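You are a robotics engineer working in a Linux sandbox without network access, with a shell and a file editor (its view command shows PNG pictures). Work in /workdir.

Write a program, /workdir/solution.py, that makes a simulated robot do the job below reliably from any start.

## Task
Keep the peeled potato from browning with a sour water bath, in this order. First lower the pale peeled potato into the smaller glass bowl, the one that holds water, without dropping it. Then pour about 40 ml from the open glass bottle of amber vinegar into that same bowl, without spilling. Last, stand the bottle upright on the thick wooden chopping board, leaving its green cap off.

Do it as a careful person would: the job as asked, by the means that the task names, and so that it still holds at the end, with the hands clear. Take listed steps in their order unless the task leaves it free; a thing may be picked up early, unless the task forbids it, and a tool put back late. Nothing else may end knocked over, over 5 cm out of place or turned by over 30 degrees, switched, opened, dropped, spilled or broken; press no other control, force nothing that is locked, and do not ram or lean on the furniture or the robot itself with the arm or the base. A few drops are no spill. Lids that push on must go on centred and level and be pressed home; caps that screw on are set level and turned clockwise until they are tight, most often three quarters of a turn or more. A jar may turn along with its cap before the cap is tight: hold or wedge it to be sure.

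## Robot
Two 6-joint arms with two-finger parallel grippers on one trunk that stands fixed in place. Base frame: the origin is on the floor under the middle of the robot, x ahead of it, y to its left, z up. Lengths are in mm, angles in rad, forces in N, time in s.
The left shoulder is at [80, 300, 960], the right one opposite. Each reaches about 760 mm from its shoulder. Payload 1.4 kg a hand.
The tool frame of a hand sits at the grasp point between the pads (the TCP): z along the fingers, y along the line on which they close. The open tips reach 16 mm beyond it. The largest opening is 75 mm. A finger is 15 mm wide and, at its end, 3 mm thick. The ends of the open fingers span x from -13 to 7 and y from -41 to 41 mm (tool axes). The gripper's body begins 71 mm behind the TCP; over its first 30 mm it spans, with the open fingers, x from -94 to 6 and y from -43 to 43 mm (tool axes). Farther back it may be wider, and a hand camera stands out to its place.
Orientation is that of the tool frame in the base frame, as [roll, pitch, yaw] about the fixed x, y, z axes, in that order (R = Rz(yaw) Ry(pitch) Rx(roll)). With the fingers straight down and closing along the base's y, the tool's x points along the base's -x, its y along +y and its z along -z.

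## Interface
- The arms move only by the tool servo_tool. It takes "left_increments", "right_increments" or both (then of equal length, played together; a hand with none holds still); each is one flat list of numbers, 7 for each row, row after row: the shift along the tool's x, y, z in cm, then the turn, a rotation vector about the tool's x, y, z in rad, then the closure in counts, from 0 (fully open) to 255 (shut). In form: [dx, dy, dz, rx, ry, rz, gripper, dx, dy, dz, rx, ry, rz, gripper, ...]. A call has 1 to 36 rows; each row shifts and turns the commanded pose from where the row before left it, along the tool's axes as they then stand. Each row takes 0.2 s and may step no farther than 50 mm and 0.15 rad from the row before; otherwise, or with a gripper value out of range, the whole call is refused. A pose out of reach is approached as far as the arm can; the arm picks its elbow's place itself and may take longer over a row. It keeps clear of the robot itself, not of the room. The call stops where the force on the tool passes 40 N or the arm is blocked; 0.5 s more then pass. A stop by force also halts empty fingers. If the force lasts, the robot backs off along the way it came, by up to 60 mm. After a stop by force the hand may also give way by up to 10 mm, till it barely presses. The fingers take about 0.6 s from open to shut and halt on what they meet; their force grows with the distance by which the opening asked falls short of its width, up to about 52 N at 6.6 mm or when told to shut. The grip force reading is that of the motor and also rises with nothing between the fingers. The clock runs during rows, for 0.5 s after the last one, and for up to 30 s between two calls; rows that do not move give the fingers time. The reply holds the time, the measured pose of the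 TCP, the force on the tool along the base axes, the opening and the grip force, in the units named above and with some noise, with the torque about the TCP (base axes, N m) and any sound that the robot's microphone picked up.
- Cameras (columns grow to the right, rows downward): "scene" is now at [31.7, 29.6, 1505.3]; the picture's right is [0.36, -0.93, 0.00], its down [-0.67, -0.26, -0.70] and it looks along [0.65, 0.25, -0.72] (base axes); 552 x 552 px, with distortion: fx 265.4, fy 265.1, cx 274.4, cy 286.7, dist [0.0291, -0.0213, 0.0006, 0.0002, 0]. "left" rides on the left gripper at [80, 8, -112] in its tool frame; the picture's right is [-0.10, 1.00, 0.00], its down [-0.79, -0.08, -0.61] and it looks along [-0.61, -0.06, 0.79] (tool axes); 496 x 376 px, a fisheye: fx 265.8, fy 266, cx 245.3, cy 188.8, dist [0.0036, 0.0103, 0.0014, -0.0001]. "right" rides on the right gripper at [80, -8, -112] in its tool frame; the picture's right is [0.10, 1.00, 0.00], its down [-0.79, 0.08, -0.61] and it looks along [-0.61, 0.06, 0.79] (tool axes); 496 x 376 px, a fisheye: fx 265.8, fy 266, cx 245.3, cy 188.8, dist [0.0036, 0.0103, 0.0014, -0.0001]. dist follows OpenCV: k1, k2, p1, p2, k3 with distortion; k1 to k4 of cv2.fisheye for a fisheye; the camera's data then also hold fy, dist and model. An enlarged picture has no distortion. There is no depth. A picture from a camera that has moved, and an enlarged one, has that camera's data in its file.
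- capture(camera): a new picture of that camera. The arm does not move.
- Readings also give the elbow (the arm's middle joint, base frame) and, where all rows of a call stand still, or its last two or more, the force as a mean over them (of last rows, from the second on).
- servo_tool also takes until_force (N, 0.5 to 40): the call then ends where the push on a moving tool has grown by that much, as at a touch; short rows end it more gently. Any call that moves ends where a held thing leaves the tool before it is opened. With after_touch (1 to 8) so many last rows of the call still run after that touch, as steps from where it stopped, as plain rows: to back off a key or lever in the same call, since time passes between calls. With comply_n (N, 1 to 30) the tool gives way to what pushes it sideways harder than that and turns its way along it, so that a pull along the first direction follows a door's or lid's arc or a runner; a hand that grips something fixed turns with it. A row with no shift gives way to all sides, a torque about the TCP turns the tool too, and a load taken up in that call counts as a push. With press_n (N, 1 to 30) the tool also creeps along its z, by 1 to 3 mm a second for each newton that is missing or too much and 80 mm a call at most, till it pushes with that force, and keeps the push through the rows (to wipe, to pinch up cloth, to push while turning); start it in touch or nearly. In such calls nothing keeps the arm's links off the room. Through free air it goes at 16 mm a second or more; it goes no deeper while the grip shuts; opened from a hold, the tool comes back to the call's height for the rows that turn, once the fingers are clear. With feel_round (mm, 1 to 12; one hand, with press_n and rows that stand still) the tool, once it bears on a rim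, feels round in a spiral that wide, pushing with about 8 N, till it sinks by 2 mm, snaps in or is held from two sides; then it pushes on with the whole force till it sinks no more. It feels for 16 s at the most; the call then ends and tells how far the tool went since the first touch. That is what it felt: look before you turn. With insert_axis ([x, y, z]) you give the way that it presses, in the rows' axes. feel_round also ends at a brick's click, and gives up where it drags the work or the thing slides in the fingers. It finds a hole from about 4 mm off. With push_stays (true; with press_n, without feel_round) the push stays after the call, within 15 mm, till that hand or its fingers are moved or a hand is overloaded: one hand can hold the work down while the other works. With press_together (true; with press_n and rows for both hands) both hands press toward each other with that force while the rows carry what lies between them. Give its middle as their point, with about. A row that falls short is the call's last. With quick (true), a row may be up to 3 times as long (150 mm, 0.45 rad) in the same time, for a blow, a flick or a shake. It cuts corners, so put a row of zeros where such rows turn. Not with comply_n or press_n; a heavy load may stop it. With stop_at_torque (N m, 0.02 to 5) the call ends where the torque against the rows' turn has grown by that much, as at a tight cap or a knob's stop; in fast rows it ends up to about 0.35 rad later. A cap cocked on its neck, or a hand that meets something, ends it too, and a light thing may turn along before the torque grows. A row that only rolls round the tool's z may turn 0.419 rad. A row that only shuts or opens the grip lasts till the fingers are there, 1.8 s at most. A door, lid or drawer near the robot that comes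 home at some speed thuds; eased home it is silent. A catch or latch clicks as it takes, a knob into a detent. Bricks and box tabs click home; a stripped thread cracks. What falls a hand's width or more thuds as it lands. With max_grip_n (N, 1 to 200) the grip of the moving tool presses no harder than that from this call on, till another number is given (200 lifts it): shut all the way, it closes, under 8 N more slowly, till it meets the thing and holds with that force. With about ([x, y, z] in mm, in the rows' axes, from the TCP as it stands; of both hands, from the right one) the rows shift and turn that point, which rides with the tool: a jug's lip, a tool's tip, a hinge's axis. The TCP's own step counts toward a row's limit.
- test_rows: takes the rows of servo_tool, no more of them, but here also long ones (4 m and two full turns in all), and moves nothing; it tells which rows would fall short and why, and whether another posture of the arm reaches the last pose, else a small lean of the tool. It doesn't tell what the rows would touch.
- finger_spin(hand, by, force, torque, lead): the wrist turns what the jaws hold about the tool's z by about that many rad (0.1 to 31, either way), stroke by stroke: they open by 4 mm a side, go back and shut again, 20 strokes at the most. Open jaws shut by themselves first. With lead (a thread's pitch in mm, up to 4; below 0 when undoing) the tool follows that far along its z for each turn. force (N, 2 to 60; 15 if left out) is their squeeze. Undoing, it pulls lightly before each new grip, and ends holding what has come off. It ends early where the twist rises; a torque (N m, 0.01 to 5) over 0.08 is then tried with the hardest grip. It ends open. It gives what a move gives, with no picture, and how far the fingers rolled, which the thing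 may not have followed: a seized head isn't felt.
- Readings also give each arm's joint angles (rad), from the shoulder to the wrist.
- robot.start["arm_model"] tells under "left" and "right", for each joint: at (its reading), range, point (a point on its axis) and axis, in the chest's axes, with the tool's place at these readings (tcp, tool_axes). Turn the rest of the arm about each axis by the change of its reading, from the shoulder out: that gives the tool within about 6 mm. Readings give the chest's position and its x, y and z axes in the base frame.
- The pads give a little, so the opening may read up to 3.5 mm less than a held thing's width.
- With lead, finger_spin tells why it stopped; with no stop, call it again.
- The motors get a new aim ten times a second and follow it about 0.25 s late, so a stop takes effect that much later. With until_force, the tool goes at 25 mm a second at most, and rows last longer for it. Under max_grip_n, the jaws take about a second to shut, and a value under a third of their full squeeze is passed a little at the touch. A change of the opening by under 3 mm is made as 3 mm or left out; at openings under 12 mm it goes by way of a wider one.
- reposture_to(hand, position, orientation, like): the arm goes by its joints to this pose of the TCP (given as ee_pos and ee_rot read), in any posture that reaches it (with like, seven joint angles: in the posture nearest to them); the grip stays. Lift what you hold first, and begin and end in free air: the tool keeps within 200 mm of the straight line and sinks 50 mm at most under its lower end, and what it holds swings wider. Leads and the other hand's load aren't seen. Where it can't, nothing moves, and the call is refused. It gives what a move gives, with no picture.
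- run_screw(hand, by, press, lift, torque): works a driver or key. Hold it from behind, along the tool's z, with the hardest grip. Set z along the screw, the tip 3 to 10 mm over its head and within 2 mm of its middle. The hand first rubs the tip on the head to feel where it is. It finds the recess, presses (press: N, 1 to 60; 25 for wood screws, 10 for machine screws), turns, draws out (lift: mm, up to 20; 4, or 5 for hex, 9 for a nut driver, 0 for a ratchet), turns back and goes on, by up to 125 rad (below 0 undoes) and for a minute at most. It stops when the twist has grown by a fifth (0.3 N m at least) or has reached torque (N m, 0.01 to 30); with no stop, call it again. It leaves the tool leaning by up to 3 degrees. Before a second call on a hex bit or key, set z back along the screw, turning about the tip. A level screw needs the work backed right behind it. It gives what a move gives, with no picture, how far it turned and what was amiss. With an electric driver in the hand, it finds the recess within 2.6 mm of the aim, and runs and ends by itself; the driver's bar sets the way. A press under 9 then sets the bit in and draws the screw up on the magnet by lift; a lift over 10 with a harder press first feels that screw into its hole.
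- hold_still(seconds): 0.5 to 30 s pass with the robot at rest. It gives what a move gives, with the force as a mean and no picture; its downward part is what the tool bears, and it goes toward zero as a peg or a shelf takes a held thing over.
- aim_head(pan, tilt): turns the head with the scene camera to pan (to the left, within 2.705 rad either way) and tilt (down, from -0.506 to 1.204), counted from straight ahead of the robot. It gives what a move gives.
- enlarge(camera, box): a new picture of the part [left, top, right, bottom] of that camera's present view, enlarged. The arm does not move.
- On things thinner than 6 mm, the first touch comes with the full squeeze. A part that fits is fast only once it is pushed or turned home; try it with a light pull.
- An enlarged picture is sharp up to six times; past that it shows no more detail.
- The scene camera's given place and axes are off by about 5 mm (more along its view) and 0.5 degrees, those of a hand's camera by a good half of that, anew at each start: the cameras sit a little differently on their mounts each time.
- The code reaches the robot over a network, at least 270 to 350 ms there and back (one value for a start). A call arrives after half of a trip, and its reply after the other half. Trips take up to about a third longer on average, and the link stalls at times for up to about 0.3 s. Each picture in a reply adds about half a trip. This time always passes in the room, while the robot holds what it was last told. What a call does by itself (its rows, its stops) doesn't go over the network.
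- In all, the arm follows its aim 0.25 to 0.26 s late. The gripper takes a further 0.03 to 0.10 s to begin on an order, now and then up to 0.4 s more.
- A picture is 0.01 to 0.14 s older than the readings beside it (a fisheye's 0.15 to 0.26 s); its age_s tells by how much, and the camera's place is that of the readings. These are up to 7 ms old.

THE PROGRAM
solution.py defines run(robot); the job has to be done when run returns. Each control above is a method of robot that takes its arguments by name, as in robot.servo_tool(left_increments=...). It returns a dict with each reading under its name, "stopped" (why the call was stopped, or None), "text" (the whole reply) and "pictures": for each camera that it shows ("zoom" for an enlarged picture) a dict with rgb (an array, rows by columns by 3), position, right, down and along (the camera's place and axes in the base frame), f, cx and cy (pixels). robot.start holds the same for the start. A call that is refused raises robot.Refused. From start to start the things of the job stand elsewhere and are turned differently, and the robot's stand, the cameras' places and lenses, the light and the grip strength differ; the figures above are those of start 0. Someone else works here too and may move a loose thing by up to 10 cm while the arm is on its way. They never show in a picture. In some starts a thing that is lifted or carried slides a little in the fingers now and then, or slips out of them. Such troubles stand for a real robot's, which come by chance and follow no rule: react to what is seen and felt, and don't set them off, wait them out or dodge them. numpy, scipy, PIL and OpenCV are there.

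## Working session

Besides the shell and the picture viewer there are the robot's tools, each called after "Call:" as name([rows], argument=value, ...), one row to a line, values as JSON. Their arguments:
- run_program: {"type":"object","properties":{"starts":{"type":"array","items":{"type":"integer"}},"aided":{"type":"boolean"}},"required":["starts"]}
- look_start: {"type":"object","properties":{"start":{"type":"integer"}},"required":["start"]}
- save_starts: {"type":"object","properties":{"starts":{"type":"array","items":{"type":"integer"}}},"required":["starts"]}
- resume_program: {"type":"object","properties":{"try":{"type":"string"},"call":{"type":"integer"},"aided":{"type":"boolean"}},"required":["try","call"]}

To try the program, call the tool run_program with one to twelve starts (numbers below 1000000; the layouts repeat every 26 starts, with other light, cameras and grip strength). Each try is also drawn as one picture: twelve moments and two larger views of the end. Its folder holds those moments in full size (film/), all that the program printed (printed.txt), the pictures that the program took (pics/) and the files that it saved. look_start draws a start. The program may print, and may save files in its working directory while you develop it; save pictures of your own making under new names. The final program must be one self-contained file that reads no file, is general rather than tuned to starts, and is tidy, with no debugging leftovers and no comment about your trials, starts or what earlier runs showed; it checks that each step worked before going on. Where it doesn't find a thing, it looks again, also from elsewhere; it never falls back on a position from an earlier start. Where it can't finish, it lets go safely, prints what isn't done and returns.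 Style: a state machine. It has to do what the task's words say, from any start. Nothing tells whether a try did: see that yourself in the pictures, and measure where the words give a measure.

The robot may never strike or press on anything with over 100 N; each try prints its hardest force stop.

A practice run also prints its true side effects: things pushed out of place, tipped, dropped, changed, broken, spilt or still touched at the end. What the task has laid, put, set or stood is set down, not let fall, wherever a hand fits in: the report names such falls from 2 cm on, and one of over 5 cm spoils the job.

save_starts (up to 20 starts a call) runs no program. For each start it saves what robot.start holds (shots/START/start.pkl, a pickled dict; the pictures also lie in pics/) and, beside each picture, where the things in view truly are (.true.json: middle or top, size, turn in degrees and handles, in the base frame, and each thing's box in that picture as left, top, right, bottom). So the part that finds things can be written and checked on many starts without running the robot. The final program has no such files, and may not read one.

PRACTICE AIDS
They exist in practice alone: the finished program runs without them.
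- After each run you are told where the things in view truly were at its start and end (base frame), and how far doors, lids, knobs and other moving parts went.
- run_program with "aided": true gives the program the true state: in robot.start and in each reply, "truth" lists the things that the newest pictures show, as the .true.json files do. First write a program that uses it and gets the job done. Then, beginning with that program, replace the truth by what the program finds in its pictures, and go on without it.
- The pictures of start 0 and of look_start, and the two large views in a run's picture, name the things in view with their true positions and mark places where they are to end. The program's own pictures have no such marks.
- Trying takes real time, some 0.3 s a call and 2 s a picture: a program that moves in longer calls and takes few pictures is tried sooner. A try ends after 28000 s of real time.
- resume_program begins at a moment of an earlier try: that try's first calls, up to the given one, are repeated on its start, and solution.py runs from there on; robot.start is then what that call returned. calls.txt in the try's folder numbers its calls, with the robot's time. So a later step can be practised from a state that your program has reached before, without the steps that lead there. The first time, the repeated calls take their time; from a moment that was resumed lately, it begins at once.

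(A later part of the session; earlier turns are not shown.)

Call:
run_program(starts=[0,1,3,4,5,6,7,8,9,10,11,12], aided=true)

```text
start 0: the program ran to its end; ended at 23 s after 23 calls; force stops 0; side effects: none; picture: runs/005_start0/film.png
truly, at the start (base frame, mm): peeled potato middle [513.0, 108.0, 983.0], turned 173.0 degrees; glass water bowl middle [540.0, 268.0, 1003.0], turned 90.0 degrees; vinegar bottle middle [475.0, -62.0, 1038.0], turned 127.0 degrees; chopping board middle [540.0, 278.0, 940.0], turned 90.0 degrees; saucepan lid middle [442.0, -602.0, 1035.0], turned -70.0 degrees; saucepan middle [470.0, -680.0, 969.0], turned -70.0 degrees; potato middle [552.0, 605.0, 1008.0], turned -175.0 degrees; potato middle [525.0, 657.0, 997.0], turned 33.0 degrees
truly, at the end (base frame, mm): peeled potato middle [513.0, 108.0, 983.0], turned 173.0 degrees; glass water bowl middle [540.0, 268.0, 1003.0], turned 90.0 degrees; vinegar bottle middle [475.0, -62.0, 1038.0], turned 127.0 degrees; chopping board middle [540.0, 278.0, 940.0], turned 90.0 degrees; saucepan lid middle [442.0, -602.0, 1035.0], turned -70.0 degrees; saucepan middle [470.0, -680.0, 969.0], turned -70.0 degrees; potato middle [552.0, 605.0, 1008.0], turned -175.0 degrees; potato middle [525.0, 657.0, 997.0], turned 33.0 degrees; potato middle [527.0, 720.0, 976.0], turned 84.0 degrees; potato middle [625.0, 616.0, 992.0], turned 46.0 degrees; large glass bowl middle [592.0, 684.0, 979.0], turned 90.0 degrees; woven placemat middle [559.0, 714.0, 921.0], its own corners [[799.0, 519.0, 921.0], [799.0, 909.0, 921.0], [319.0, 909.0, 921.0], [319.0, 519.0, 921.0]], 100% lying open; potato middle [603.0, 706.0, 1003.0], turned -178.0 degrees
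[236.9, -463.2, 1034.6] [-3.13, 0.0, 3.136] [1.4, -0.6, 1.6]
[237.3, -463.8, 1034.3] [-3.13, 0.002, 3.136] [1.2, -1.1, 1.7]
[237.5, -463.8, 1033.8] [-3.128, 0.002, 3.138] [3.7, -2.0, 2.9]
[237.0, -463.4, 1031.8] [-3.131, -0.002, 3.138] [2.0, -1.2, 1.5]
[237.1, -463.7, 1030.8] [-3.131, -0.002, 3.138] [1.3, -0.4, 1.0]
[236.3, -463.6, 1028.9] [-3.133, -0.003, 3.136] [-0.4, 0.6, -0.8]
[236.2, -463.7, 1028.9] [-3.133, -0.003, 3.136] [1.1, -0.7, 0.8]
[236.6, -463.8, 1028.4] [-3.131, -0.003, 3.136] [1.7, -1.3, 2.2]
[237.3, -463.6, 1028.3] [-3.131, -0.002, 3.136] [-0.632, 0.023, 0.0, 1.611, 1.503, 1.581, -0.628]
[237.0, -463.7, 1028.2] [-3.131, -0.002, 3.133] [-0.634, 0.023, 0.0, 1.611, 1.504, 1.581, -0.625]
[237.2, -463.2, 1028.2] [-3.131, -0.002, 3.13] [-0.632, 0.023, 0.0, 1.611, 1.504, 1.581, -0.62]
[237.2, -463.2, 1028.1] [-3.131, -0.002, 3.127] [-0.634, 0.023, 0.0, 1.611, 1.504, 1.581, -0.618]
[236.8, -463.4, 1028.4] [-3.131, -0.002, 3.117] [-0.634, 0.023, 0.0, 1.611, 1.504, 1.581, -0.609]
[236.8, -463.4, 1028.4] [-3.131, -0.002, 3.117] [-0.634, 0.023, 0.0, 1.611, 1.503, 1.581, -0.609]
[236.7, -462.9, 1028.4] [-3.131, -0.004, 3.107] [-0.634, 0.023, 0.0, 1.611, 1.504, 1.581, -0.6]
[236.8, -463.3, 1028.3] [-3.131, -0.002, 3.107] [-0.635, 0.023, 0.0, 1.611, 1.503, 1.581, -0.6]

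start 1: the program ran to its end; ended at 25 s after 24 calls; force stops 0; side effects: none; picture: runs/005_start1/film.png
truly, at the start (base frame, mm): peeled potato middle [513.0, -15.0, 983.0], turned 179.0 degrees; glass water bowl middle [590.0, 168.0, 1003.0], turned 90.0 degrees; vinegar bottle middle [624.0, -146.0, 1038.0], turned -178.0 degrees; chopping board middle [590.0, 178.0, 940.0], turned 90.0 degrees; woven placemat middle [610.0, -253.0, 921.0], its own corners [[849.0, -447.0, 921.0], [849.0, -57.0, 921.0], [369.0, -60.0, 921.0], [375.0, -447.0, 921.0]], 100% lying open; lid middle [649.0, -230.0, 929.0], turned 90.0 degrees; potato middle [575.0, 557.0, 997.0], turned 33.0 degrees; potato middle [602.0, 505.0, 1008.0], turned -175.0 degrees; potato middle [577.0, 620.0, 976.0], turned 84.0 degrees; woven placemat middle [609.0, 614.0, 921.0], its own corners [[849.0, 419.0, 921.0], [849.0, 809.0, 921.0], [369.0, 809.0, 921.0], [369.0, 419.0, 921.0]], 100% lying open; large glass bowl middle [642.0, 584.0, 979.0], turned 90.0 degrees; potato middle [622.0, 673.0, 1022.0], turned -175.0 degrees; potato middle [653.0, 606.0, 1003.0], turned -178.0 degrees; potato middle [675.0, 516.0, 992.0], turned 46.0 degrees
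truly, at the end (base frame, mm): peeled potato middle [513.0, -15.0, 983.0], turned 179.0 degrees; glass water bowl middle [590.0, 168.0, 1003.0], turned 90.0 degrees; vinegar bottle middle [624.0, -146.0, 1038.0], turned -178.0 degrees; chopping board middle [590.0, 178.0, 940.0], turned 90.0 degrees; potato middle [575.0, 557.0, 997.0], turned 33.0 degrees; saucepan lid middle [492.0, -702.0, 1035.0], turned -70.0 degrees; potato middle [602.0, 505.0, 1008.0], turned -175.0 degrees; potato middle [577.0, 620.0, 976.0], turned 84.0 degrees; saucepan middle [520.0, -780.0, 969.0], turned -70.0 degrees; woven placemat middle [609.0, 614.0, 921.0], its own corners [[849.0, 419.0, 921.0], [849.0, 809.0, 921.0], [369.0, 809.0, 921.0], [369.0, 419.0, 921.0]], 100% lying open; large glass bowl middle [642.0, 584.0, 979.0], turned 90.0 degrees; potato middle [622.0, 673.0, 1022.0], turned -175.0 degrees; woven placemat middle [610.0, -253.0, 921.0], its own corners [[849.0, -447.0, 921.0], [849.0, -57.0, 921.0], [369.0, -60.0, 921.0], [374.0, -449.0, 921.0]], 100% lying open; potato middle [653.0, 606.0, 1003.0], turned -178.0 degrees; potato middle [675.0, 516.0, 992.0], turned 46.0 degrees
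[232.6, -459.1, 1036.3] [-3.137, 0.016, 3.142] [-2.0, 2.5, -1.5]
[233.0, -459.3, 1035.7] [-3.138, 0.014, 3.142] [-1.1, 1.4, -1.0]
[233.0, -459.3, 1035.7] [-3.138, 0.014, 3.142] [-0.9, 1.9, -1.9]
[233.5, -459.8, 1035.8] [-3.137, 0.016, 3.142] [1.3, -0.5, 3.3]
[233.2, -459.9, 1035.7] [-3.138, 0.014, 3.142] [-0.8, 1.5, -1.4]
[233.6, -460.2, 1035.4] [-3.137, 0.016, 3.142] [0.1, -0.2, 0.5]
[233.9, -460.3, 1034.1] [-3.137, 0.017, 3.142] [0.5, 0.2, 1.2]
[233.5, -460.4, 1032.5] [-3.138, 0.016, 3.142] [1.4, 0.1, 2.2]
[233.5, -460.2, 1032.4] [-3.138, 0.014, 3.138] [-0.639, -0.002, 0.0, 1.616, 1.513, 1.566, -0.635]
[233.5, -460.2, 1032.4] [-3.138, 0.014, 3.138] [-0.639, -0.002, 0.0, 1.616, 1.513, 1.566, -0.635]
[233.6, -459.9, 1032.2] [-3.138, 0.014, 3.135] [-0.639, -0.002, 0.0, 1.616, 1.513, 1.566, -0.63]
[233.5, -459.9, 1032.2] [-3.138, 0.014, 3.133] [-0.639, 0.0, 0.0, 1.616, 1.513, 1.566, -0.628]
[233.8, -459.4, 1031.9] [-3.14, 0.012, 3.121] [-0.639, 0.0, 0.0, 1.616, 1.513, 1.566, -0.618]
[233.7, -459.4, 1031.9] [-3.14, 0.012, 3.121] [-0.639, 0.0, 0.0, 1.616, 1.513, 1.566, -0.618]
[233.7, -459.1, 1031.8] [-3.14, 0.012, 3.11] [-0.639, 0.0, 0.0, 1.616, 1.515, 1.566, -0.607]
[233.7, -459.2, 1031.8] [-3.14, 0.012, 3.11] [-0.639, 0.0, 0.0, 1.616, 1.515, 1.566, -0.607]

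start 3: the program ran to its end; ended at 23 s after 23 calls; force stops 0; side effects: none; picture: runs/005_start3/film.png
truly, at the start (base frame, mm): peeled potato middle [523.0, 99.0, 983.0], turned -89.0 degrees; glass water bowl middle [540.0, 268.0, 1003.0], turned 90.0 degrees; vinegar bottle middle [676.0, -74.0, 1038.0], turned 145.0 degrees; chopping board middle [540.0, 278.0, 940.0], turned 90.0 degrees; saucepan lid middle [442.0, -602.0, 1035.0], turned -70.0 degrees; saucepan middle [470.0, -680.0, 969.0], turned -70.0 degrees; potato middle [552.0, 605.0, 1008.0], turned -175.0 degrees; potato middle [525.0, 657.0, 997.0], turned 33.0 degrees; potato middle [625.0, 616.0, 992.0], turned 46.0 degrees
truly, at the end (base frame, mm): peeled potato middle [523.0, 99.0, 983.0], turned -89.0 degrees; glass water bowl middle [540.0, 268.0, 1003.0], turned 90.0 degrees; vinegar bottle middle [676.0, -74.0, 1038.0], turned 145.0 degrees; chopping board middle [540.0, 278.0, 940.0], turned 90.0 degrees; saucepan lid middle [442.0, -602.0, 1035.0], turned -70.0 degrees; saucepan middle [470.0, -680.0, 969.0], turned -70.0 degrees; potato middle [552.0, 605.0, 1008.0], turned -175.0 degrees; potato middle [525.0, 657.0, 997.0], turned 33.0 degrees; potato middle [527.0, 720.0, 976.0], turned 84.0 degrees; potato middle [625.0, 616.0, 992.0], turned 46.0 degrees; large glass bowl middle [592.0, 684.0, 979.0], turned 90.0 degrees; woven placemat middle [559.0, 714.0, 921.0], its own corners [[799.0, 519.0, 921.0], [799.0, 909.0, 921.0], [319.0, 909.0, 921.0], [319.0, 519.0, 921.0]], 100% lying open; potato middle [603.0, 706.0, 1003.0], turned -178.0 degrees
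[238.0, -462.0, 1034.2] [-3.138, 0.005, 3.138] [0.7, -0.5, 1.8]
[238.0, -461.9, 1033.6] [-3.138, 0.005, 3.138] [0.8, -0.2, 1.5]
[238.1, -461.9, 1032.8] [-3.138, 0.005, 3.138] [0.9, -0.8, 2.2]
[237.8, -461.7, 1031.6] [-3.14, 0.003, 3.138] [1.0, -1.4, 3.1]
[237.7, -461.7, 1030.7] [-3.14, 0.002, 3.138] [1.9, -1.5, 1.3]
[237.7, -461.9, 1029.4] [-3.142, 0.002, 3.138] [1.7, -1.0, 2.0]
[237.9, -461.8, 1027.9] [-3.142, 0.002, 3.138] [1.2, -1.5, 2.0]
[237.8, -461.9, 1027.1] [-3.142, 0.002, 3.138] [2.3, -1.2, 2.7]
[237.7, -461.8, 1027.1] [-3.142, 0.002, 3.138] [-0.632, 0.023, 0.0, 1.614, 1.503, 1.571, -0.627]
[237.6, -461.8, 1027.0] [3.141, 0.0, 3.133] [-0.632, 0.023, 0.0, 1.614, 1.503, 1.571, -0.623]
[237.5, -461.7, 1027.0] [3.142, 0.0, 3.129] [-0.632, 0.023, 0.0, 1.614, 1.503, 1.571, -0.62]
[237.5, -461.7, 1027.0] [3.142, 0.0, 3.129] [-0.632, 0.023, 0.0, 1.614, 1.503, 1.571, -0.62]
[237.4, -461.4, 1027.0] [-3.141, 0.0, 3.119] [-0.634, 0.023, 0.0, 1.614, 1.503, 1.571, -0.611]
[237.4, -461.4, 1027.0] [-3.141, 0.0, 3.119] [-0.634, 0.023, 0.0, 1.614, 1.503, 1.571, -0.611]
[237.6, -461.1, 1026.8] [3.142, 0.0, 3.108] [-0.634, 0.023, 0.0, 1.614, 1.503, 1.571, -0.6]
[237.6, -461.1, 1026.8] [3.142, 0.0, 3.108] [-0.634, 0.023, 0.0, 1.614, 1.503, 1.571, -0.6]

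start 4: the program ran to its end; ended at 26 s after 24 calls; force stops 0; side effects: none; picture: runs/005_start4/film.png
truly, at the start (base frame, mm): peeled potato middle [528.0, 54.0, 983.0], turned 22.0 degrees; glass water bowl middle [590.0, 218.0, 1003.0], turned 90.0 degrees; vinegar bottle middle [734.0, -92.0, 1038.0], turned 39.0 degrees; chopping board middle [590.0, 228.0, 940.0], turned 90.0 degrees; woven placemat middle [610.0, -202.0, 921.0], its own corners [[848.0, -398.0, 921.0], [849.0, -8.0, 921.0], [370.0, -9.0, 921.0], [371.0, -390.0, 921.0]], 100% lying open; lid middle [649.0, -180.0, 929.0], turned 90.0 degrees; potato middle [575.0, 607.0, 997.0], turned 33.0 degrees; potato middle [602.0, 555.0, 1008.0], turned -175.0 degrees; potato middle [577.0, 670.0, 976.0], turned 84.0 degrees; saucepan lid middle [492.0, -652.0, 1035.0], turned -70.0 degrees; saucepan middle [520.0, -730.0, 969.0], turned -70.0 degrees; woven placemat middle [609.0, 664.0, 921.0], its own corners [[849.0, 469.0, 921.0], [849.0, 859.0, 921.0], [369.0, 859.0, 921.0], [369.0, 469.0, 921.0]], 100% lying open; large glass bowl middle [642.0, 634.0, 979.0], turned 90.0 degrees
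truly, at the end (base frame, mm): peeled potato middle [528.0, 54.0, 983.0], turned 22.0 degrees; glass water bowl middle [590.0, 218.0, 1003.0], turned 90.0 degrees; vinegar bottle middle [734.0, -92.0, 1038.0], turned 39.0 degrees; chopping board middle [590.0, 228.0, 940.0], turned 90.0 degrees; saucepan lid middle [492.0, -652.0, 1035.0], turned -70.0 degrees; saucepan middle [520.0, -730.0, 969.0], turned -70.0 degrees; potato middle [575.0, 607.0, 997.0], turned 33.0 degrees; potato middle [602.0, 555.0, 1008.0], turned -175.0 degrees; potato middle [577.0, 670.0, 976.0], turned 84.0 degrees; woven placemat middle [609.0, 664.0, 921.0], its own corners [[849.0, 469.0, 921.0], [849.0, 859.0, 921.0], [369.0, 859.0, 921.0], [369.0, 469.0, 921.0]], 100% lying open; woven placemat middle [610.0, -202.0, 921.0], its own corners [[848.0, -398.0, 921.0], [849.0, -8.0, 921.0], [370.0, -9.0, 921.0], [370.0, -391.0, 921.0]], 100% lying open; large glass bowl middle [642.0, 634.0, 979.0], turned 90.0 degrees
[244.4, -424.9, 1035.7] [-3.131, 0.011, -3.138] [-0.5, 1.1, 0.1]
[245.2, -425.1, 1035.5] [-3.131, 0.014, -3.136] [-1.5, 1.0, -1.6]
[245.0, -425.4, 1034.6] [-3.131, 0.014, -3.138] [1.1, -0.2, 1.7]
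[245.4, -425.3, 1033.6] [-3.131, 0.014, -3.136] [1.1, -1.1, 1.2]
[244.8, -425.3, 1032.5] [-3.133, 0.012, -3.138] [1.9, -0.2, 2.2]
[245.0, -425.7, 1032.4] [-3.131, 0.012, -3.138] [-0.5, 0.1, 0.7]
[245.2, -425.5, 1031.4] [-3.131, 0.012, -3.138] [0.9, -0.5, 1.3]
[245.9, -425.7, 1030.0] [-3.131, 0.014, -3.136] [2.8, -0.5, 2.4]
[245.7, -425.3, 1029.4] [-3.133, 0.014, -3.142] [-0.499, -0.038, 0.0, 1.665, 1.499, 1.573, -0.499]
[245.5, -425.8, 1029.4] [-3.133, 0.014, 3.14] [-0.501, -0.038, 0.0, 1.665, 1.499, 1.573, -0.499]
[245.6, -425.1, 1028.1] [-3.133, 0.012, 3.136] [-0.497, -0.038, 0.0, 1.669, 1.496, 1.574, -0.492]
[245.5, -425.0, 1028.0] [-3.135, 0.014, 3.128] [-0.501, -0.038, 0.0, 1.669, 1.496, 1.571, -0.485]
[245.0, -424.5, 1027.9] [-3.136, 0.012, 3.122] [-0.501, -0.038, 0.0, 1.672, 1.496, 1.571, -0.482]
[244.8, -424.7, 1027.8] [-3.136, 0.01, 3.12] [-0.501, -0.038, 0.0, 1.672, 1.496, 1.571, -0.48]
[244.8, -424.7, 1027.8] [-3.136, 0.01, 3.12] [-0.501, -0.038, 0.0, 1.672, 1.496, 1.571, -0.48]
[244.7, -424.3, 1027.7] [-3.136, 0.01, 3.11] [-0.503, -0.038, 0.0, 1.672, 1.496, 1.571, -0.471]

start 5: the program ran to its end; ended at 25 s after 24 calls; force stops 0; side effects: none; picture: runs/005_start5/film.png
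truly, at the start (base frame, mm): peeled potato middle [588.0, 49.0, 983.0], turned 12.0 degrees; glass water bowl middle [590.0, 218.0, 1003.0], turned 90.0 degrees; vinegar bottle middle [478.0, -98.0, 1038.0], turned 31.0 degrees; chopping board middle [590.0, 228.0, 940.0], turned 90.0 degrees; woven placemat middle [609.0, -202.0, 921.0], its own corners [[849.0, -398.0, 921.0], [849.0, -7.0, 921.0], [369.0, -9.0, 921.0], [371.0, -394.0, 921.0]], 100% lying open; lid middle [650.0, -180.0, 929.0], turned 90.0 degrees; potato middle [575.0, 607.0, 997.0], turned 33.0 degrees; potato middle [602.0, 555.0, 1008.0], turned -175.0 degrees; potato middle [577.0, 670.0, 976.0], turned 84.0 degrees; saucepan lid middle [492.0, -652.0, 1035.0], turned -70.0 degrees; saucepan middle [520.0, -730.0, 969.0], turned -70.0 degrees; woven placemat middle [609.0, 664.0, 921.0], its own corners [[849.0, 469.0, 921.0], [849.0, 859.0, 921.0], [369.0, 859.0, 921.0], [369.0, 469.0, 921.0]], 100% lying open; large glass bowl middle [642.0, 634.0, 979.0], turned 90.0 degrees
truly, at the end (base frame, mm): peeled potato middle [588.0, 49.0, 983.0], turned 12.0 degrees; glass water bowl middle [590.0, 218.0, 1003.0], turned 90.0 degrees; vinegar bottle middle [478.0, -98.0, 1038.0], turned 31.0 degrees; chopping board middle [590.0, 228.0, 940.0], turned 90.0 degrees; saucepan lid middle [492.0, -652.0, 1035.0], turned -70.0 degrees; saucepan middle [520.0, -730.0, 969.0], turned -70.0 degrees; potato middle [575.0, 607.0, 997.0], turned 33.0 degrees; potato middle [602.0, 555.0, 1008.0], turned -175.0 degrees; potato middle [577.0, 670.0, 976.0], turned 84.0 degrees; woven placemat middle [609.0, 664.0, 921.0], its own corners [[849.0, 469.0, 921.0], [849.0, 859.0, 921.0], [369.0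, 859.0, 921.0], [369.0, 469.0, 921.0]], 100% lying open; large glass bowl middle [642.0, 634.0, 979.0], turned 90.0 degrees
[232.8, -461.5, 1036.2] [-3.135, 0.01, 3.138] [-2.8, 1.7, -1.9]
[232.9, -461.3, 1036.2] [-3.135, 0.012, 3.138] [-1.3, 0.3, -0.8]
[232.9, -461.3, 1036.2] [-3.135, 0.012, 3.138] [-1.6, 1.7, -1.0]
[233.3, -461.3, 1036.1] [-3.133, 0.012, 3.14] [0.3, 0.1, 0.1]
[233.7, -461.5, 1035.7] [-3.133, 0.014, 3.14] [0.4, -2.0, 1.9]
[233.3, -461.2, 1033.6] [-3.135, 0.011, 3.138] [2.1, -2.0, 1.0]
[233.7, -461.9, 1032.9] [-3.133, 0.014, 3.138] [1.3, -1.5, 2.1]
[233.8, -461.5, 1032.0] [-3.135, 0.013, 3.138] [0.8, -0.8, 2.2]
[233.8, -461.5, 1031.9] [-3.135, 0.013, 3.138] [-0.639, 0.002, 0.0, 1.616, 1.511, 1.569, -0.637]
[233.7, -461.0, 1031.9] [-3.135, 0.01, 3.131] [-0.639, 0.002, 0.0, 1.616, 1.511, 1.571, -0.628]
[233.4, -461.2, 1031.9] [-3.135, 0.011, 3.128] [-0.641, 0.002, 0.0, 1.616, 1.511, 1.571, -0.625]
[233.5, -460.9, 1031.8] [-3.135, 0.011, 3.122] [-0.639, 0.002, 0.0, 1.616, 1.511, 1.571, -0.62]
[233.5, -460.6, 1031.8] [-3.135, 0.01, 3.117] [-0.639, 0.002, 0.0, 1.616, 1.511, 1.571, -0.614]
[233.4, -460.3, 1031.6] [-3.135, 0.01, 3.112] [-0.639, 0.002, 0.0, 1.616, 1.511, 1.571, -0.609]
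[233.2, -460.5, 1031.6] [-3.135, 0.011, 3.109] [-0.641, 0.002, 0.0, 1.616, 1.511, 1.571, -0.607]
[233.4, -460.1, 1031.6] [-3.135, 0.011, 3.103] [-0.641, 0.002, 0.0, 1.616, 1.511, 1.571, -0.602]

start 6: the program ran to its end; ended at 26 s after 24 calls; force stops 0; side effects: none; picture: runs/005_start6/film.png
truly, at the start (base frame, mm): peeled potato middle [557.0, 69.0, 983.0], turned 6.0 degrees; glass water bowl middle [590.0, 218.0, 1003.0], turned 90.0 degrees; vinegar bottle middle [485.0, -93.0, 1038.0], turned 29.0 degrees; chopping board middle [590.0, 228.0, 940.0], turned 90.0 degrees; woven placemat middle [609.0, -202.0, 921.0], its own corners [[849.0, -398.0, 921.0], [849.0, -8.0, 921.0], [369.0, -9.0, 921.0], [372.0, -392.0, 921.0]], 100% lying open; lid middle [649.0, -180.0, 929.0], turned 90.0 degrees; potato middle [575.0, 607.0, 997.0], turned 33.0 degrees; potato middle [602.0, 555.0, 1008.0], turned -175.0 degrees; potato middle [577.0, 670.0, 976.0], turned 84.0 degrees; saucepan lid middle [492.0, -652.0, 1035.0], turned -70.0 degrees; saucepan middle [520.0, -730.0, 969.0], turned -70.0 degrees; woven placemat middle [609.0, 664.0, 921.0], its own corners [[849.0, 469.0, 921.0], [849.0, 859.0, 921.0], [369.0, 859.0, 921.0], [369.0, 469.0, 921.0]], 100% lying open; large glass bowl middle [642.0, 634.0, 979.0], turned 90.0 degrees
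truly, at the end (base frame, mm): peeled potato middle [557.0, 69.0, 983.0], turned 6.0 degrees; glass water bowl middle [590.0, 218.0, 1003.0], turned 90.0 degrees; vinegar bottle middle [485.0, -93.0, 1038.0], turned 29.0 degrees; chopping board middle [590.0, 228.0, 940.0], turned 90.0 degrees; saucepan lid middle [492.0, -652.0, 1035.0], turned -70.0 degrees; saucepan middle [520.0, -730.0, 969.0], turned -70.0 degrees; potato middle [575.0, 607.0, 997.0], turned 33.0 degrees; potato middle [602.0, 555.0, 1008.0], turned -175.0 degrees; potato middle [577.0, 670.0, 976.0], turned 84.0 degrees; woven placemat middle [609.0, 664.0, 921.0], its own corners [[849.0, 469.0, 921.0], [849.0, 859.0, 921.0], [369.0, 859.0, 921.0], [369.0, 469.0, 921.0]], 100% lying open; large glass bowl middle [642.0, 634.0, 979.0], turned 90.0 degrees
[235.5, -460.1, 1036.8] [-3.131, 0.01, 3.141] [-1.9, 2.1, -1.0]
[235.5, -460.1, 1036.8] [-3.131, 0.01, 3.141] [-1.2, 2.2, -1.0]
[235.6, -460.2, 1036.8] [-3.131, 0.01, 3.141] [-0.7, 0.8, -0.9]
[235.6, -460.2, 1036.8] [-3.131, 0.01, 3.141] [-0.6, 1.1, -0.3]
[235.8, -460.1, 1036.7] [-3.13, 0.012, 3.141] [0.1, -0.1, 1.4]
[235.5, -460.0, 1035.8] [-3.131, 0.01, 3.141] [0.2, -0.5, 2.1]
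[235.5, -460.0, 1034.6] [-3.131, 0.01, 3.141] [2.2, 0.1, 2.7]
[235.5, -460.3, 1033.9] [-3.131, 0.01, 3.141] [1.3, -0.3, 1.7]
[235.5, -460.2, 1033.9] [-3.131, 0.009, 3.141] [-0.63, 0.005, 0.0, 1.602, 1.52, 1.573, -0.63]
[235.5, -459.8, 1033.9] [-3.133, 0.009, 3.137] [-0.628, 0.007, 0.0, 1.602, 1.52, 1.574, -0.623]
[235.3, -460.1, 1033.9] [-3.133, 0.009, 3.135] [-0.63, 0.005, 0.0, 1.602, 1.52, 1.573, -0.625]
[235.0, -460.3, 1033.8] [-3.133, 0.009, 3.133] [-0.632, 0.007, 0.0, 1.602, 1.52, 1.573, -0.623]
[235.2, -460.1, 1033.8] [-3.133, 0.009, 3.133] [-0.63, 0.007, 0.0, 1.602, 1.52, 1.573, -0.621]
[235.1, -460.0, 1033.6] [-3.133, 0.009, 3.124] [-0.632, 0.007, 0.0, 1.602, 1.52, 1.573, -0.614]
[235.1, -460.0, 1033.6] [-3.133, 0.009, 3.124] [-0.632, 0.007, 0.0, 1.602, 1.52, 1.573, -0.614]
[235.0, -459.9, 1033.6] [-3.133, 0.007, 3.115] [-0.632, 0.007, 0.0, 1.602, 1.52, 1.573, -0.606]

start 7: the program ran to its end; ended at 24 s after 24 calls; force stops 0; side effects: none; picture: runs/005_start7/film.png
truly, at the start (base frame, mm): peeled potato middle [434.0, 141.0, 983.0], turned -84.0 degrees; glass water bowl middle [590.0, 218.0, 1003.0], turned 90.0 degrees; vinegar bottle middle [652.0, -89.0, 1038.0], turned -59.0 degrees; chopping board middle [590.0, 228.0, 940.0], turned 90.0 degrees; woven placemat middle [609.0, -202.0, 921.0], its own corners [[849.0, -398.0, 921.0], [849.0, -8.0, 921.0], [369.0, -9.0, 921.0], [370.0, -395.0, 921.0]], 100% lying open; lid middle [649.0, -180.0, 929.0], turned 90.0 degrees; potato middle [575.0, 607.0, 997.0], turned 33.0 degrees; potato middle [602.0, 555.0, 1008.0], turned -175.0 degrees; potato middle [577.0, 670.0, 976.0], turned 84.0 degrees; saucepan lid middle [492.0, -652.0, 1035.0], turned -70.0 degrees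; saucepan middle [520.0, -730.0, 969.0], turned -70.0 degrees; woven placemat middle [609.0, 664.0, 921.0], its own corners [[849.0, 469.0, 921.0], [849.0, 859.0, 921.0], [369.0, 859.0, 921.0], [369.0, 469.0, 921.0]], 100% lying open; large glass bowl middle [642.0, 634.0, 979.0], turned 90.0 degrees
truly, at the end (base frame, mm): peeled potato middle [434.0, 141.0, 983.0], turned -84.0 degrees; glass water bowl middle [590.0, 218.0, 1003.0], turned 90.0 degrees; vinegar bottle middle [652.0, -89.0, 1038.0], turned -59.0 degrees; chopping board middle [590.0, 228.0, 940.0], turned 90.0 degrees; saucepan lid middle [492.0, -652.0, 1035.0], turned -70.0 degrees; saucepan middle [520.0, -730.0, 969.0], turned -70.0 degrees; potato middle [575.0, 607.0, 997.0], turned 33.0 degrees; potato middle [602.0, 555.0, 1008.0], turned -175.0 degrees; potato middle [577.0, 670.0, 976.0], turned 84.0 degrees; woven placemat middle [609.0, 664.0, 921.0], its own corners [[849.0, 469.0, 921.0], [849.0, 859.0, 921.0], [369.0, 859.0, 921.0], [369.0, 469.0, 921.0]], 100% lying open; large glass bowl middle [642.0, 634.0, 979.0], turned 90.0 degrees
[234.0, -458.9, 1036.1] [-3.131, 0.007, 3.136] [-1.6, 2.0, -3.0]
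[234.0, -458.9, 1036.2] [-3.131, 0.007, 3.136] [-1.7, 1.9, -1.3]
[234.1, -459.0, 1036.1] [-3.129, 0.007, 3.136] [-0.8, 1.3, -0.6]
[234.2, -459.1, 1036.1] [-3.129, 0.009, 3.136] [-0.5, 0.1, 0.2]
[234.4, -459.5, 1035.8] [-3.129, 0.009, 3.136] [1.2, -1.0, 1.6]
[235.0, -459.5, 1034.9] [-3.129, 0.009, 3.136] [0.2, -0.5, 1.5]
[235.0, -459.7, 1033.5] [-3.129, 0.009, 3.136] [0.3, -0.3, 1.2]
[235.0, -459.7, 1033.5] [-3.129, 0.009, 3.136] [0.5, 0.5, 2.3]
[235.1, -459.9, 1033.4] [-3.129, 0.01, 3.136] [-0.628, 0.002, 0.0, 1.609, 1.517, 1.576, -0.623]
[234.8, -459.9, 1033.0] [-3.129, 0.009, 3.133] [-0.63, 0.002, 0.0, 1.611, 1.515, 1.576, -0.621]
[234.6, -460.1, 1032.6] [-3.129, 0.009, 3.131] [-0.63, 0.003, 0.0, 1.613, 1.513, 1.576, -0.62]
[234.6, -460.0, 1032.6] [-3.131, 0.009, 3.131] [-0.63, 0.003, 0.0, 1.613, 1.513, 1.576, -0.62]
[235.0, -460.0, 1032.3] [-3.129, 0.009, 3.12] [-0.63, 0.003, 0.0, 1.613, 1.511, 1.576, -0.609]
[234.5, -460.3, 1032.4] [-3.129, 0.009, 3.117] [-0.634, 0.003, 0.0, 1.613, 1.511, 1.576, -0.609]
[234.6, -459.7, 1032.3] [-3.129, 0.009, 3.106] [-0.634, 0.003, 0.0, 1.613, 1.511, 1.576, -0.597]
[234.6, -459.7, 1032.3] [-3.129, 0.009, 3.106] [-0.634, 0.003, 0.0, 1.613, 1.511, 1.576, -0.597]

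start 8: the program ran to its end; ended at 27 s after 24 calls; force stops 0; side effects: none; picture: runs/005_start8/film.png
truly, at the start (base frame, mm): peeled potato middle [603.0, 105.0, 983.0], turned 167.0 degrees; glass water bowl middle [590.0, 268.0, 1003.0], turned 90.0 degrees; vinegar bottle middle [552.0, -100.0, 1038.0], turned 127.0 degrees; chopping board middle [590.0, 278.0, 940.0], turned 90.0 degrees; woven placemat middle [609.0, -152.0, 921.0], its own corners [[847.0, -348.0, 921.0], [849.0, 42.0, 921.0], [369.0, 41.0, 921.0], [373.0, -336.0, 921.0]], 100% lying open; saucepan lid middle [492.0, -602.0, 1035.0], turned -70.0 degrees; saucepan middle [520.0, -680.0, 969.0], turned -70.0 degrees; lid middle [649.0, -130.0, 929.0], turned 90.0 degrees; potato middle [602.0, 605.0, 1008.0], turned -175.0 degrees; potato middle [575.0, 657.0, 997.0], turned 33.0 degrees; potato middle [577.0, 720.0, 976.0], turned 84.0 degrees
truly, at the end (base frame, mm): peeled potato middle [603.0, 105.0, 983.0], turned 167.0 degrees; glass water bowl middle [590.0, 268.0, 1003.0], turned 90.0 degrees; vinegar bottle middle [552.0, -100.0, 1038.0], turned 127.0 degrees; chopping board middle [590.0, 278.0, 940.0], turned 90.0 degrees; saucepan lid middle [492.0, -602.0, 1035.0], turned -70.0 degrees; saucepan middle [520.0, -680.0, 969.0], turned -70.0 degrees; potato middle [602.0, 605.0, 1008.0], turned -175.0 degrees; potato middle [575.0, 657.0, 997.0], turned 33.0 degrees; potato middle [577.0, 720.0, 976.0], turned 84.0 degrees
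[240.4, -432.7, 1036.2] [-3.131, 0.012, 3.141] [-0.8, 1.1, -0.2]
[240.6, -433.0, 1036.0] [-3.131, 0.014, -3.141] [0.9, 0.5, 1.2]
[241.4, -433.5, 1035.7] [-3.129, 0.016, -3.141] [0.4, -0.1, 0.8]
[241.1, -433.0, 1034.9] [-3.131, 0.014, -3.141] [0.5, 0.2, 0.9]
[241.6, -433.1, 1034.1] [-3.131, 0.014, -3.14] [-0.7, 0.0, 0.7]
[241.3, -433.1, 1033.1] [-3.131, 0.014, -3.14] [1.0, -0.1, 0.6]
[241.6, -433.3, 1031.7] [-3.131, 0.012, -3.14] [0.4, 0.9, 1.2]
[242.1, -433.9, 1031.2] [-3.129, 0.016, -3.142] [2.5, -0.6, 3.2]
[242.2, -433.2, 1030.0] [-3.133, 0.015, 3.142] [-0.532, -0.037, 0.0, 1.66, 1.501, 1.571, -0.532]
[241.9, -433.7, 1028.9] [-3.133, 0.014, 3.136] [-0.534, -0.037, 0.0, 1.663, 1.497, 1.571, -0.529]
[242.0, -433.6, 1028.9] [-3.133, 0.014, 3.136] [-0.534, -0.037, 0.0, 1.663, 1.497, 1.571, -0.529]
[241.9, -433.5, 1028.9] [-3.133, 0.014, 3.133] [-0.534, -0.037, 0.0, 1.663, 1.496, 1.571, -0.525]
[241.8, -433.4, 1028.8] [-3.133, 0.014, 3.123] [-0.536, -0.037, 0.0, 1.663, 1.496, 1.571, -0.517]
[241.7, -433.4, 1028.8] [-3.133, 0.014, 3.123] [-0.536, -0.037, 0.0, 1.665, 1.496, 1.571, -0.517]
[241.6, -432.8, 1028.9] [-3.133, 0.014, 3.114] [-0.536, -0.037, 0.0, 1.665, 1.496, 1.571, -0.508]
[241.6, -432.8, 1028.9] [-3.133, 0.014, 3.114] [-0.536, -0.037, 0.0, 1.665, 1.496, 1.571, -0.508]

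start 9: the program ran to its end; ended at 25 s after 24 calls; force stops 0; side effects: none; picture: runs/005_start9/film.png
truly, at the start (base frame, mm): peeled potato middle [544.0, 43.0, 983.0], turned -4.0 degrees; glass water bowl middle [590.0, 218.0, 1003.0], turned 90.0 degrees; vinegar bottle middle [728.0, -56.0, 1038.0], turned 121.0 degrees; chopping board middle [590.0, 228.0, 940.0], turned 90.0 degrees; woven placemat middle [609.0, -202.0, 921.0], its own corners [[849.0, -398.0, 921.0], [849.0, -8.0, 921.0], [369.0, -9.0, 921.0], [372.0, -394.0, 921.0]], 100% lying open; lid middle [649.0, -180.0, 929.0], turned 90.0 degrees; potato middle [575.0, 607.0, 997.0], turned 33.0 degrees; potato middle [602.0, 555.0, 1008.0], turned -175.0 degrees; potato middle [577.0, 670.0, 976.0], turned 84.0 degrees; saucepan lid middle [492.0, -652.0, 1035.0], turned -70.0 degrees; saucepan middle [520.0, -730.0, 969.0], turned -70.0 degrees; woven placemat middle [609.0, 664.0, 921.0], its own corners [[849.0, 469.0, 921.0], [849.0, 859.0, 921.0], [369.0, 859.0, 921.0], [369.0, 469.0, 921.0]], 100% lying open; large glass bowl middle [642.0, 634.0, 979.0], turned 90.0 degrees; potato middle [675.0, 566.0, 992.0], turned 46.0 degrees
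truly, at the end (base frame, mm): peeled potato middle [544.0, 43.0, 983.0], turned -4.0 degrees; glass water bowl middle [590.0, 218.0, 1003.0], turned 90.0 degrees; vinegar bottle middle [728.0, -56.0, 1038.0], turned 121.0 degrees; chopping board middle [590.0, 228.0, 940.0], turned 90.0 degrees; saucepan lid middle [492.0, -652.0, 1035.0], turned -70.0 degrees; saucepan middle [520.0, -730.0, 969.0], turned -70.0 degrees; potato middle [575.0, 607.0, 997.0], turned 33.0 degrees; potato middle [602.0, 555.0, 1008.0], turned -175.0 degrees; potato middle [577.0, 670.0, 976.0], turned 84.0 degrees; woven placemat middle [609.0, 664.0, 921.0], its own corners [[849.0, 469.0, 921.0], [849.0, 859.0, 921.0], [369.0, 859.0, 921.0], [369.0, 469.0, 921.0]], 100% lying open; large glass bowl middle [642.0, 634.0, 979.0], turned 90.0 degrees; potato middle [675.0, 566.0, 992.0], turned 46.0 degrees
[232.2, -460.9, 1034.9] [-3.136, 0.01, 3.14] [-2.0, 2.3, -3.1]
[232.4, -461.0, 1034.8] [-3.136, 0.01, 3.14] [-2.0, 1.2, -1.6]
[232.5, -461.1, 1034.8] [-3.136, 0.01, 3.14] [-0.2, 1.7, -0.7]
[232.7, -460.9, 1034.3] [-3.136, 0.01, 3.14] [0.4, 0.3, 0.4]
[232.6, -460.9, 1033.4] [-3.136, 0.01, 3.141] [0.7, -0.9, 1.2]
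[232.5, -460.4, 1032.6] [-3.138, 0.009, 3.141] [0.7, -0.2, 0.9]
[232.3, -460.7, 1031.3] [-3.138, 0.009, 3.141] [0.3, -1.2, 1.2]
[232.2, -460.3, 1029.8] [-3.14, 0.005, -3.141] [0.9, -0.1, 1.3]
[232.2, -460.3, 1029.7] [-3.14, 0.005, -3.141] [-0.639, 0.0, 0.0, 1.627, 1.51, 1.569, -0.641]
[232.7, -459.7, 1029.7] [3.138, 0.011, 3.138] [-0.641, 0.0, 0.0, 1.627, 1.51, 1.562, -0.635]
[233.2, -459.7, 1029.6] [-3.141, 0.011, 3.133] [-0.639, 0.0, 0.0, 1.627, 1.506, 1.564, -0.63]
[233.2, -459.7, 1029.6] [3.14, 0.011, 3.133] [-0.639, 0.0, 0.0, 1.627, 1.508, 1.564, -0.63]
[233.2, -459.6, 1028.5] [3.136, 0.007, 3.126] [-0.641, 0.003, 0.0, 1.627, 1.508, 1.562, -0.627]
[233.1, -459.7, 1028.5] [3.136, 0.007, 3.126] [-0.642, 0.005, 0.0, 1.627, 1.508, 1.562, -0.627]
[233.5, -459.2, 1028.5] [3.136, 0.007, 3.114] [-0.641, 0.005, 0.0, 1.627, 1.508, 1.562, -0.614]
[233.1, -459.4, 1028.5] [3.136, 0.007, 3.114] [-0.642, 0.003, 0.0, 1.627, 1.508, 1.562, -0.614]

start 10: the program ran to its end; ended at 26 s after 24 calls; force stops 0; side effects: none; picture: runs/005_start10/film.png
truly, at the start (base frame, mm): peeled potato middle [536.0, 49.0, 983.0], turned 88.0 degrees; glass water bowl middle [590.0, 218.0, 1003.0], turned 90.0 degrees; vinegar bottle middle [710.0, -104.0, 1038.0], turned 86.0 degrees; chopping board middle [590.0, 228.0, 940.0], turned 90.0 degrees; woven placemat middle [610.0, -202.0, 921.0], its own corners [[849.0, -398.0, 921.0], [849.0, -8.0, 921.0], [369.0, -9.0, 921.0], [372.0, -391.0, 921.0]], 100% lying open; lid middle [649.0, -180.0, 929.0], turned 90.0 degrees; potato middle [575.0, 607.0, 997.0], turned 33.0 degrees; potato middle [602.0, 555.0, 1008.0], turned -175.0 degrees; potato middle [577.0, 670.0, 976.0], turned 84.0 degrees; saucepan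 lid middle [492.0, -652.0, 1035.0], turned -70.0 degrees; saucepan middle [520.0, -730.0, 969.0], turned -70.0 degrees; woven placemat middle [609.0, 664.0, 921.0], its own corners [[849.0, 469.0, 921.0], [849.0, 859.0, 921.0], [369.0, 859.0, 921.0], [369.0, 469.0, 921.0]], 100% lying open; large glass bowl middle [642.0, 634.0, 979.0], turned 90.0 degrees
truly, at the end (base frame, mm): peeled potato middle [536.0, 49.0, 983.0], turned 88.0 degrees; glass water bowl middle [590.0, 218.0, 1003.0], turned 90.0 degrees; vinegar bottle middle [710.0, -104.0, 1038.0], turned 86.0 degrees; chopping board middle [590.0, 228.0, 940.0], turned 90.0 degrees; saucepan lid middle [492.0, -652.0, 1035.0], turned -70.0 degrees; saucepan middle [520.0, -730.0, 969.0], turned -70.0 degrees; potato middle [575.0, 607.0, 997.0], turned 33.0 degrees; potato middle [602.0, 555.0, 1008.0], turned -175.0 degrees; potato middle [577.0, 670.0, 976.0], turned 84.0 degrees; woven placemat middle [609.0, 664.0, 921.0], its own corners [[849.0, 469.0, 921.0], [849.0, 859.0, 921.0], [369.0, 859.0, 921.0], [369.0, 469.0, 921.0]], 100% lying open; large glass bowl middle [642.0, 634.0, 979.0], turned 90.0 degrees
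[233.2, -460.6, 1035.4] [-3.135, 0.007, -3.138] [-2.8, 1.5, -2.2]
[233.4, -460.6, 1035.4] [-3.135, 0.007, -3.137] [-1.3, 1.1, -1.1]
[233.7, -460.5, 1035.3] [-3.133, 0.009, -3.135] [0.9, -2.1, 1.5]
[234.0, -460.9, 1035.0] [-3.133, 0.011, -3.136] [-0.2, -0.2, 1.3]
[233.8, -460.9, 1033.1] [-3.134, 0.009, -3.136] [0.6, -2.2, 1.2]
[234.4, -461.2, 1032.8] [-3.133, 0.011, -3.136] [-0.3, 0.2, 1.2]
[234.5, -461.0, 1031.2] [-3.134, 0.009, -3.136] [1.1, -0.8, 2.0]
[234.5, -461.6, 1030.7] [-3.133, 0.011, -3.136] [0.4, -0.2, 1.8]
[234.4, -461.1, 1030.2] [-3.134, 0.009, 3.142] [-0.635, 0.003, 0.0, 1.62, 1.506, 1.573, -0.635]
[234.3, -461.3, 1030.3] [-3.134, 0.009, 3.142] [-0.635, 0.003, 0.0, 1.62, 1.506, 1.573, -0.635]
[234.6, -460.8, 1030.0] [-3.135, 0.007, 3.136] [-0.634, 0.005, 0.0, 1.62, 1.506, 1.571, -0.628]
[235.2, -460.4, 1029.9] [-3.133, 0.009, 3.128] [-0.632, 0.005, 0.0, 1.62, 1.504, 1.573, -0.62]
[234.9, -460.4, 1029.5] [-3.136, 0.008, 3.124] [-0.635, 0.005, 0.0, 1.62, 1.504, 1.571, -0.618]
[235.2, -460.0, 1029.5] [-3.135, 0.009, 3.121] [-0.634, 0.005, 0.0, 1.62, 1.504, 1.571, -0.613]
[235.4, -460.0, 1029.6] [-3.136, 0.009, 3.117] [-0.634, 0.007, 0.0, 1.62, 1.504, 1.571, -0.607]
[235.2, -460.1, 1029.6] [-3.136, 0.009, 3.114] [-0.634, 0.007, 0.0, 1.62, 1.504, 1.571, -0.606]

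start 11: the program ran to its end; ended at 25 s after 24 calls; force stops 0; side effects: none; picture: runs/005_start11/film.png
truly, at the start (base frame, mm): peeled potato middle [609.0, 0.0, 983.0], turned -15.0 degrees; glass water bowl middle [590.0, 168.0, 1003.0], turned 90.0 degrees; vinegar bottle middle [660.0, -104.0, 1038.0], turned 106.0 degrees; chopping board middle [590.0, 178.0, 940.0], turned 90.0 degrees; woven placemat middle [610.0, -252.0, 921.0], its own corners [[849.0, -448.0, 921.0], [849.0, -58.0, 921.0], [369.0, -59.0, 921.0], [371.0, -444.0, 921.0]], 100% lying open; lid middle [649.0, -230.0, 929.0], turned 90.0 degrees; potato middle [575.0, 557.0, 997.0], turned 33.0 degrees; potato middle [602.0, 505.0, 1008.0], turned -175.0 degrees; potato middle [577.0, 620.0, 976.0], turned 84.0 degrees; woven placemat middle [609.0, 614.0, 921.0], its own corners [[849.0, 419.0, 921.0], [849.0, 809.0, 921.0], [369.0, 809.0, 921.0], [369.0, 419.0, 921.0]], 100% lying open; large glass bowl middle [642.0, 584.0, 979.0], turned 90.0 degrees; potato middle [622.0, 673.0, 1022.0], turned -175.0 degrees; potato middle [653.0, 606.0, 1003.0], turned -178.0 degrees; potato middle [675.0, 516.0, 992.0], turned 46.0 degrees
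truly, at the end (base frame, mm): peeled potato middle [609.0, 0.0, 983.0], turned -15.0 degrees; glass water bowl middle [590.0, 168.0, 1003.0], turned 90.0 degrees; vinegar bottle middle [660.0, -104.0, 1038.0], turned 106.0 degrees; chopping board middle [590.0, 178.0, 940.0], turned 90.0 degrees; saucepan lid middle [492.0, -702.0, 1035.0], turned -70.0 degrees; potato middle [575.0, 557.0, 997.0], turned 33.0 degrees; potato middle [602.0, 505.0, 1008.0], turned -175.0 degrees; potato middle [577.0, 620.0, 976.0], turned 84.0 degrees; saucepan middle [520.0, -780.0, 969.0], turned -70.0 degrees; woven placemat middle [609.0, 614.0, 921.0], its own corners [[849.0, 419.0, 921.0], [849.0, 809.0, 921.0], [369.0, 809.0, 921.0], [369.0, 419.0, 921.0]], 100% lying open; large glass bowl middle [642.0, 584.0, 979.0], turned 90.0 degrees; potato middle [622.0, 673.0, 1022.0], turned -175.0 degrees; woven placemat middle [609.0, -253.0, 921.0], its own corners [[849.0, -448.0, 921.0], [849.0, -57.0, 921.0], [369.0, -59.0, 921.0], [371.0, -446.0, 921.0]], 100% lying open; potato middle [653.0, 606.0, 1003.0], turned -178.0 degrees; potato middle [675.0, 516.0, 992.0], turned 46.0 degrees
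[235.0, -459.1, 1035.6] [-3.138, 0.01, 3.138] [-1.2, 2.9, -1.7]
[235.0, -459.1, 1035.6] [-3.138, 0.01, 3.138] [-0.4, 1.9, -1.2]
[235.3, -459.3, 1035.5] [-3.136, 0.012, 3.138] [1.8, -0.3, 1.2]
[235.3, -459.3, 1035.4] [-3.136, 0.012, 3.138] [0.8, 0.0, 1.9]
[235.6, -459.4, 1034.5] [-3.136, 0.012, 3.138] [1.1, 1.2, 2.3]
[235.5, -459.4, 1034.5] [-3.136, 0.012, 3.138] [1.1, 0.6, 1.2]
[236.0, -459.5, 1032.9] [-3.136, 0.012, 3.138] [0.9, -0.2, 2.2]
[235.5, -459.6, 1031.9] [-3.136, 0.012, 3.138] [2.1, -0.4, 0.8]
[235.5, -459.6, 1031.9] [-3.138, 0.012, 3.138] [-0.632, 0.003, 0.0, 1.613, 1.513, 1.567, -0.628]
[235.3, -459.6, 1031.9] [-3.138, 0.01, 3.135] [-0.632, 0.005, 0.0, 1.613, 1.513, 1.567, -0.625]
[235.3, -459.5, 1031.7] [-3.138, 0.009, 3.135] [-0.632, 0.005, 0.0, 1.613, 1.513, 1.567, -0.625]
[235.5, -459.6, 1031.5] [-3.138, 0.01, 3.128] [-0.632, 0.007, 0.0, 1.613, 1.513, 1.567, -0.62]
[234.9, -460.0, 1031.3] [-3.138, 0.009, 3.124] [-0.635, 0.007, 0.0, 1.613, 1.513, 1.567, -0.618]
[235.1, -459.7, 1030.9] [-3.14, 0.009, 3.117] [-0.635, 0.009, 0.0, 1.613, 1.513, 1.567, -0.609]
[235.1, -459.7, 1030.9] [-3.14, 0.009, 3.117] [-0.635, 0.009, 0.0, 1.613, 1.513, 1.567, -0.611]
[235.5, -459.4, 1030.8] [-3.14, 0.01, 3.103] [-0.635, 0.009, 0.0, 1.613, 1.511, 1.566, -0.597]

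start 12: the program ran to its end; ended at 24 s after 24 calls; force stops 0; side effects: none; picture: runs/005_start12/film.png
truly, at the start (base frame, mm): peeled potato middle [551.0, 99.0, 983.0], turned 86.0 degrees; glass water bowl middle [590.0, 268.0, 1003.0], turned 90.0 degrees; vinegar bottle middle [572.0, -170.0, 1038.0], turned 71.0 degrees; chopping board middle [590.0, 278.0, 940.0], turned 90.0 degrees; woven placemat middle [609.0, -152.0, 921.0], its own corners [[849.0, -348.0, 921.0], [849.0, 43.0, 921.0], [369.0, 42.0, 921.0], [376.0, -342.0, 921.0]], 100% lying open; saucepan lid middle [492.0, -602.0, 1035.0], turned -70.0 degrees; saucepan middle [520.0, -680.0, 969.0], turned -70.0 degrees; lid middle [650.0, -130.0, 929.0], turned 90.0 degrees; potato middle [602.0, 605.0, 1008.0], turned -175.0 degrees; potato middle [575.0, 657.0, 997.0], turned 33.0 degrees; potato middle [577.0, 720.0, 976.0], turned 84.0 degrees
truly, at the end (base frame, mm): peeled potato middle [551.0, 99.0, 983.0], turned 86.0 degrees; glass water bowl middle [590.0, 268.0, 1003.0], turned 90.0 degrees; vinegar bottle middle [572.0, -170.0, 1038.0], turned 71.0 degrees; chopping board middle [590.0, 278.0, 940.0], turned 90.0 degrees; saucepan lid middle [492.0, -602.0, 1035.0], turned -70.0 degrees; saucepan middle [520.0, -680.0, 969.0], turned -70.0 degrees; potato middle [602.0, 605.0, 1008.0], turned -175.0 degrees; potato middle [575.0, 657.0, 997.0], turned 33.0 degrees; potato middle [577.0, 720.0, 976.0], turned 84.0 degrees; woven placemat middle [609.0, -152.0, 921.0], its own corners [[849.0, -347.0, 921.0], [849.0, 43.0, 921.0], [369.0, 42.0, 921.0], [374.0, -343.0, 921.0]], 100% lying open
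[252.4, -400.7, 1033.9] [-3.136, 0.004, 3.141] [0.5, -0.1, 0.7]
[252.8, -400.5, 1033.4] [-3.136, 0.004, 3.141] [1.0, -0.6, 1.1]
[252.2, -400.7, 1031.3] [-3.136, 0.002, 3.141] [1.5, -0.9, 1.7]
[252.2, -400.4, 1029.9] [-3.138, 0.0, 3.141] [3.2, -1.3, 1.8]
[252.4, -400.2, 1028.8] [-3.138, 0.0, 3.141] [1.4, -0.2, 1.4]
[252.9, -400.5, 1027.8] [-3.138, 0.0, 3.141] [1.7, -0.8, 1.6]
[252.9, -400.8, 1027.1] [-3.136, 0.002, 3.141] [1.2, 0.2, 1.9]
[252.4, -400.7, 1025.2] [-3.138, -0.002, 3.141] [2.3, -1.3, 1.8]
[252.4, -400.6, 1025.1] [-3.138, -0.002, 3.141] [-0.4, -0.044, 0.0, 1.688, 1.497, 1.574, -0.4]
[253.0, -399.7, 1024.5] [-3.138, -0.002, 3.134] [-0.396, -0.044, 0.0, 1.693, 1.494, 1.574, -0.389]
[253.0, -399.7, 1024.5] [-3.138, -0.002, 3.134] [-0.396, -0.044, 0.0, 1.693, 1.494, 1.574, -0.389]
[252.8, -399.8, 1024.5] [-3.138, -0.002, 3.129] [-0.398, -0.044, 0.0, 1.693, 1.494, 1.574, -0.386]
[252.9, -399.5, 1024.5] [-3.138, -0.002, 3.125] [-0.398, -0.044, 0.0, 1.693, 1.494, 1.574, -0.382]
[252.7, -399.9, 1024.5] [-3.138, -0.002, 3.124] [-0.4, -0.044, 0.0, 1.693, 1.494, 1.574, -0.382]
[252.7, -399.4, 1024.5] [-3.138, -0.002, 3.112] [-0.4, -0.044, 0.0, 1.693, 1.494, 1.574, -0.37]
[252.7, -399.4, 1024.4] [-3.138, -0.002, 3.112] [-0.4, -0.044, 0.0, 1.693, 1.494, 1.574, -0.37]
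```

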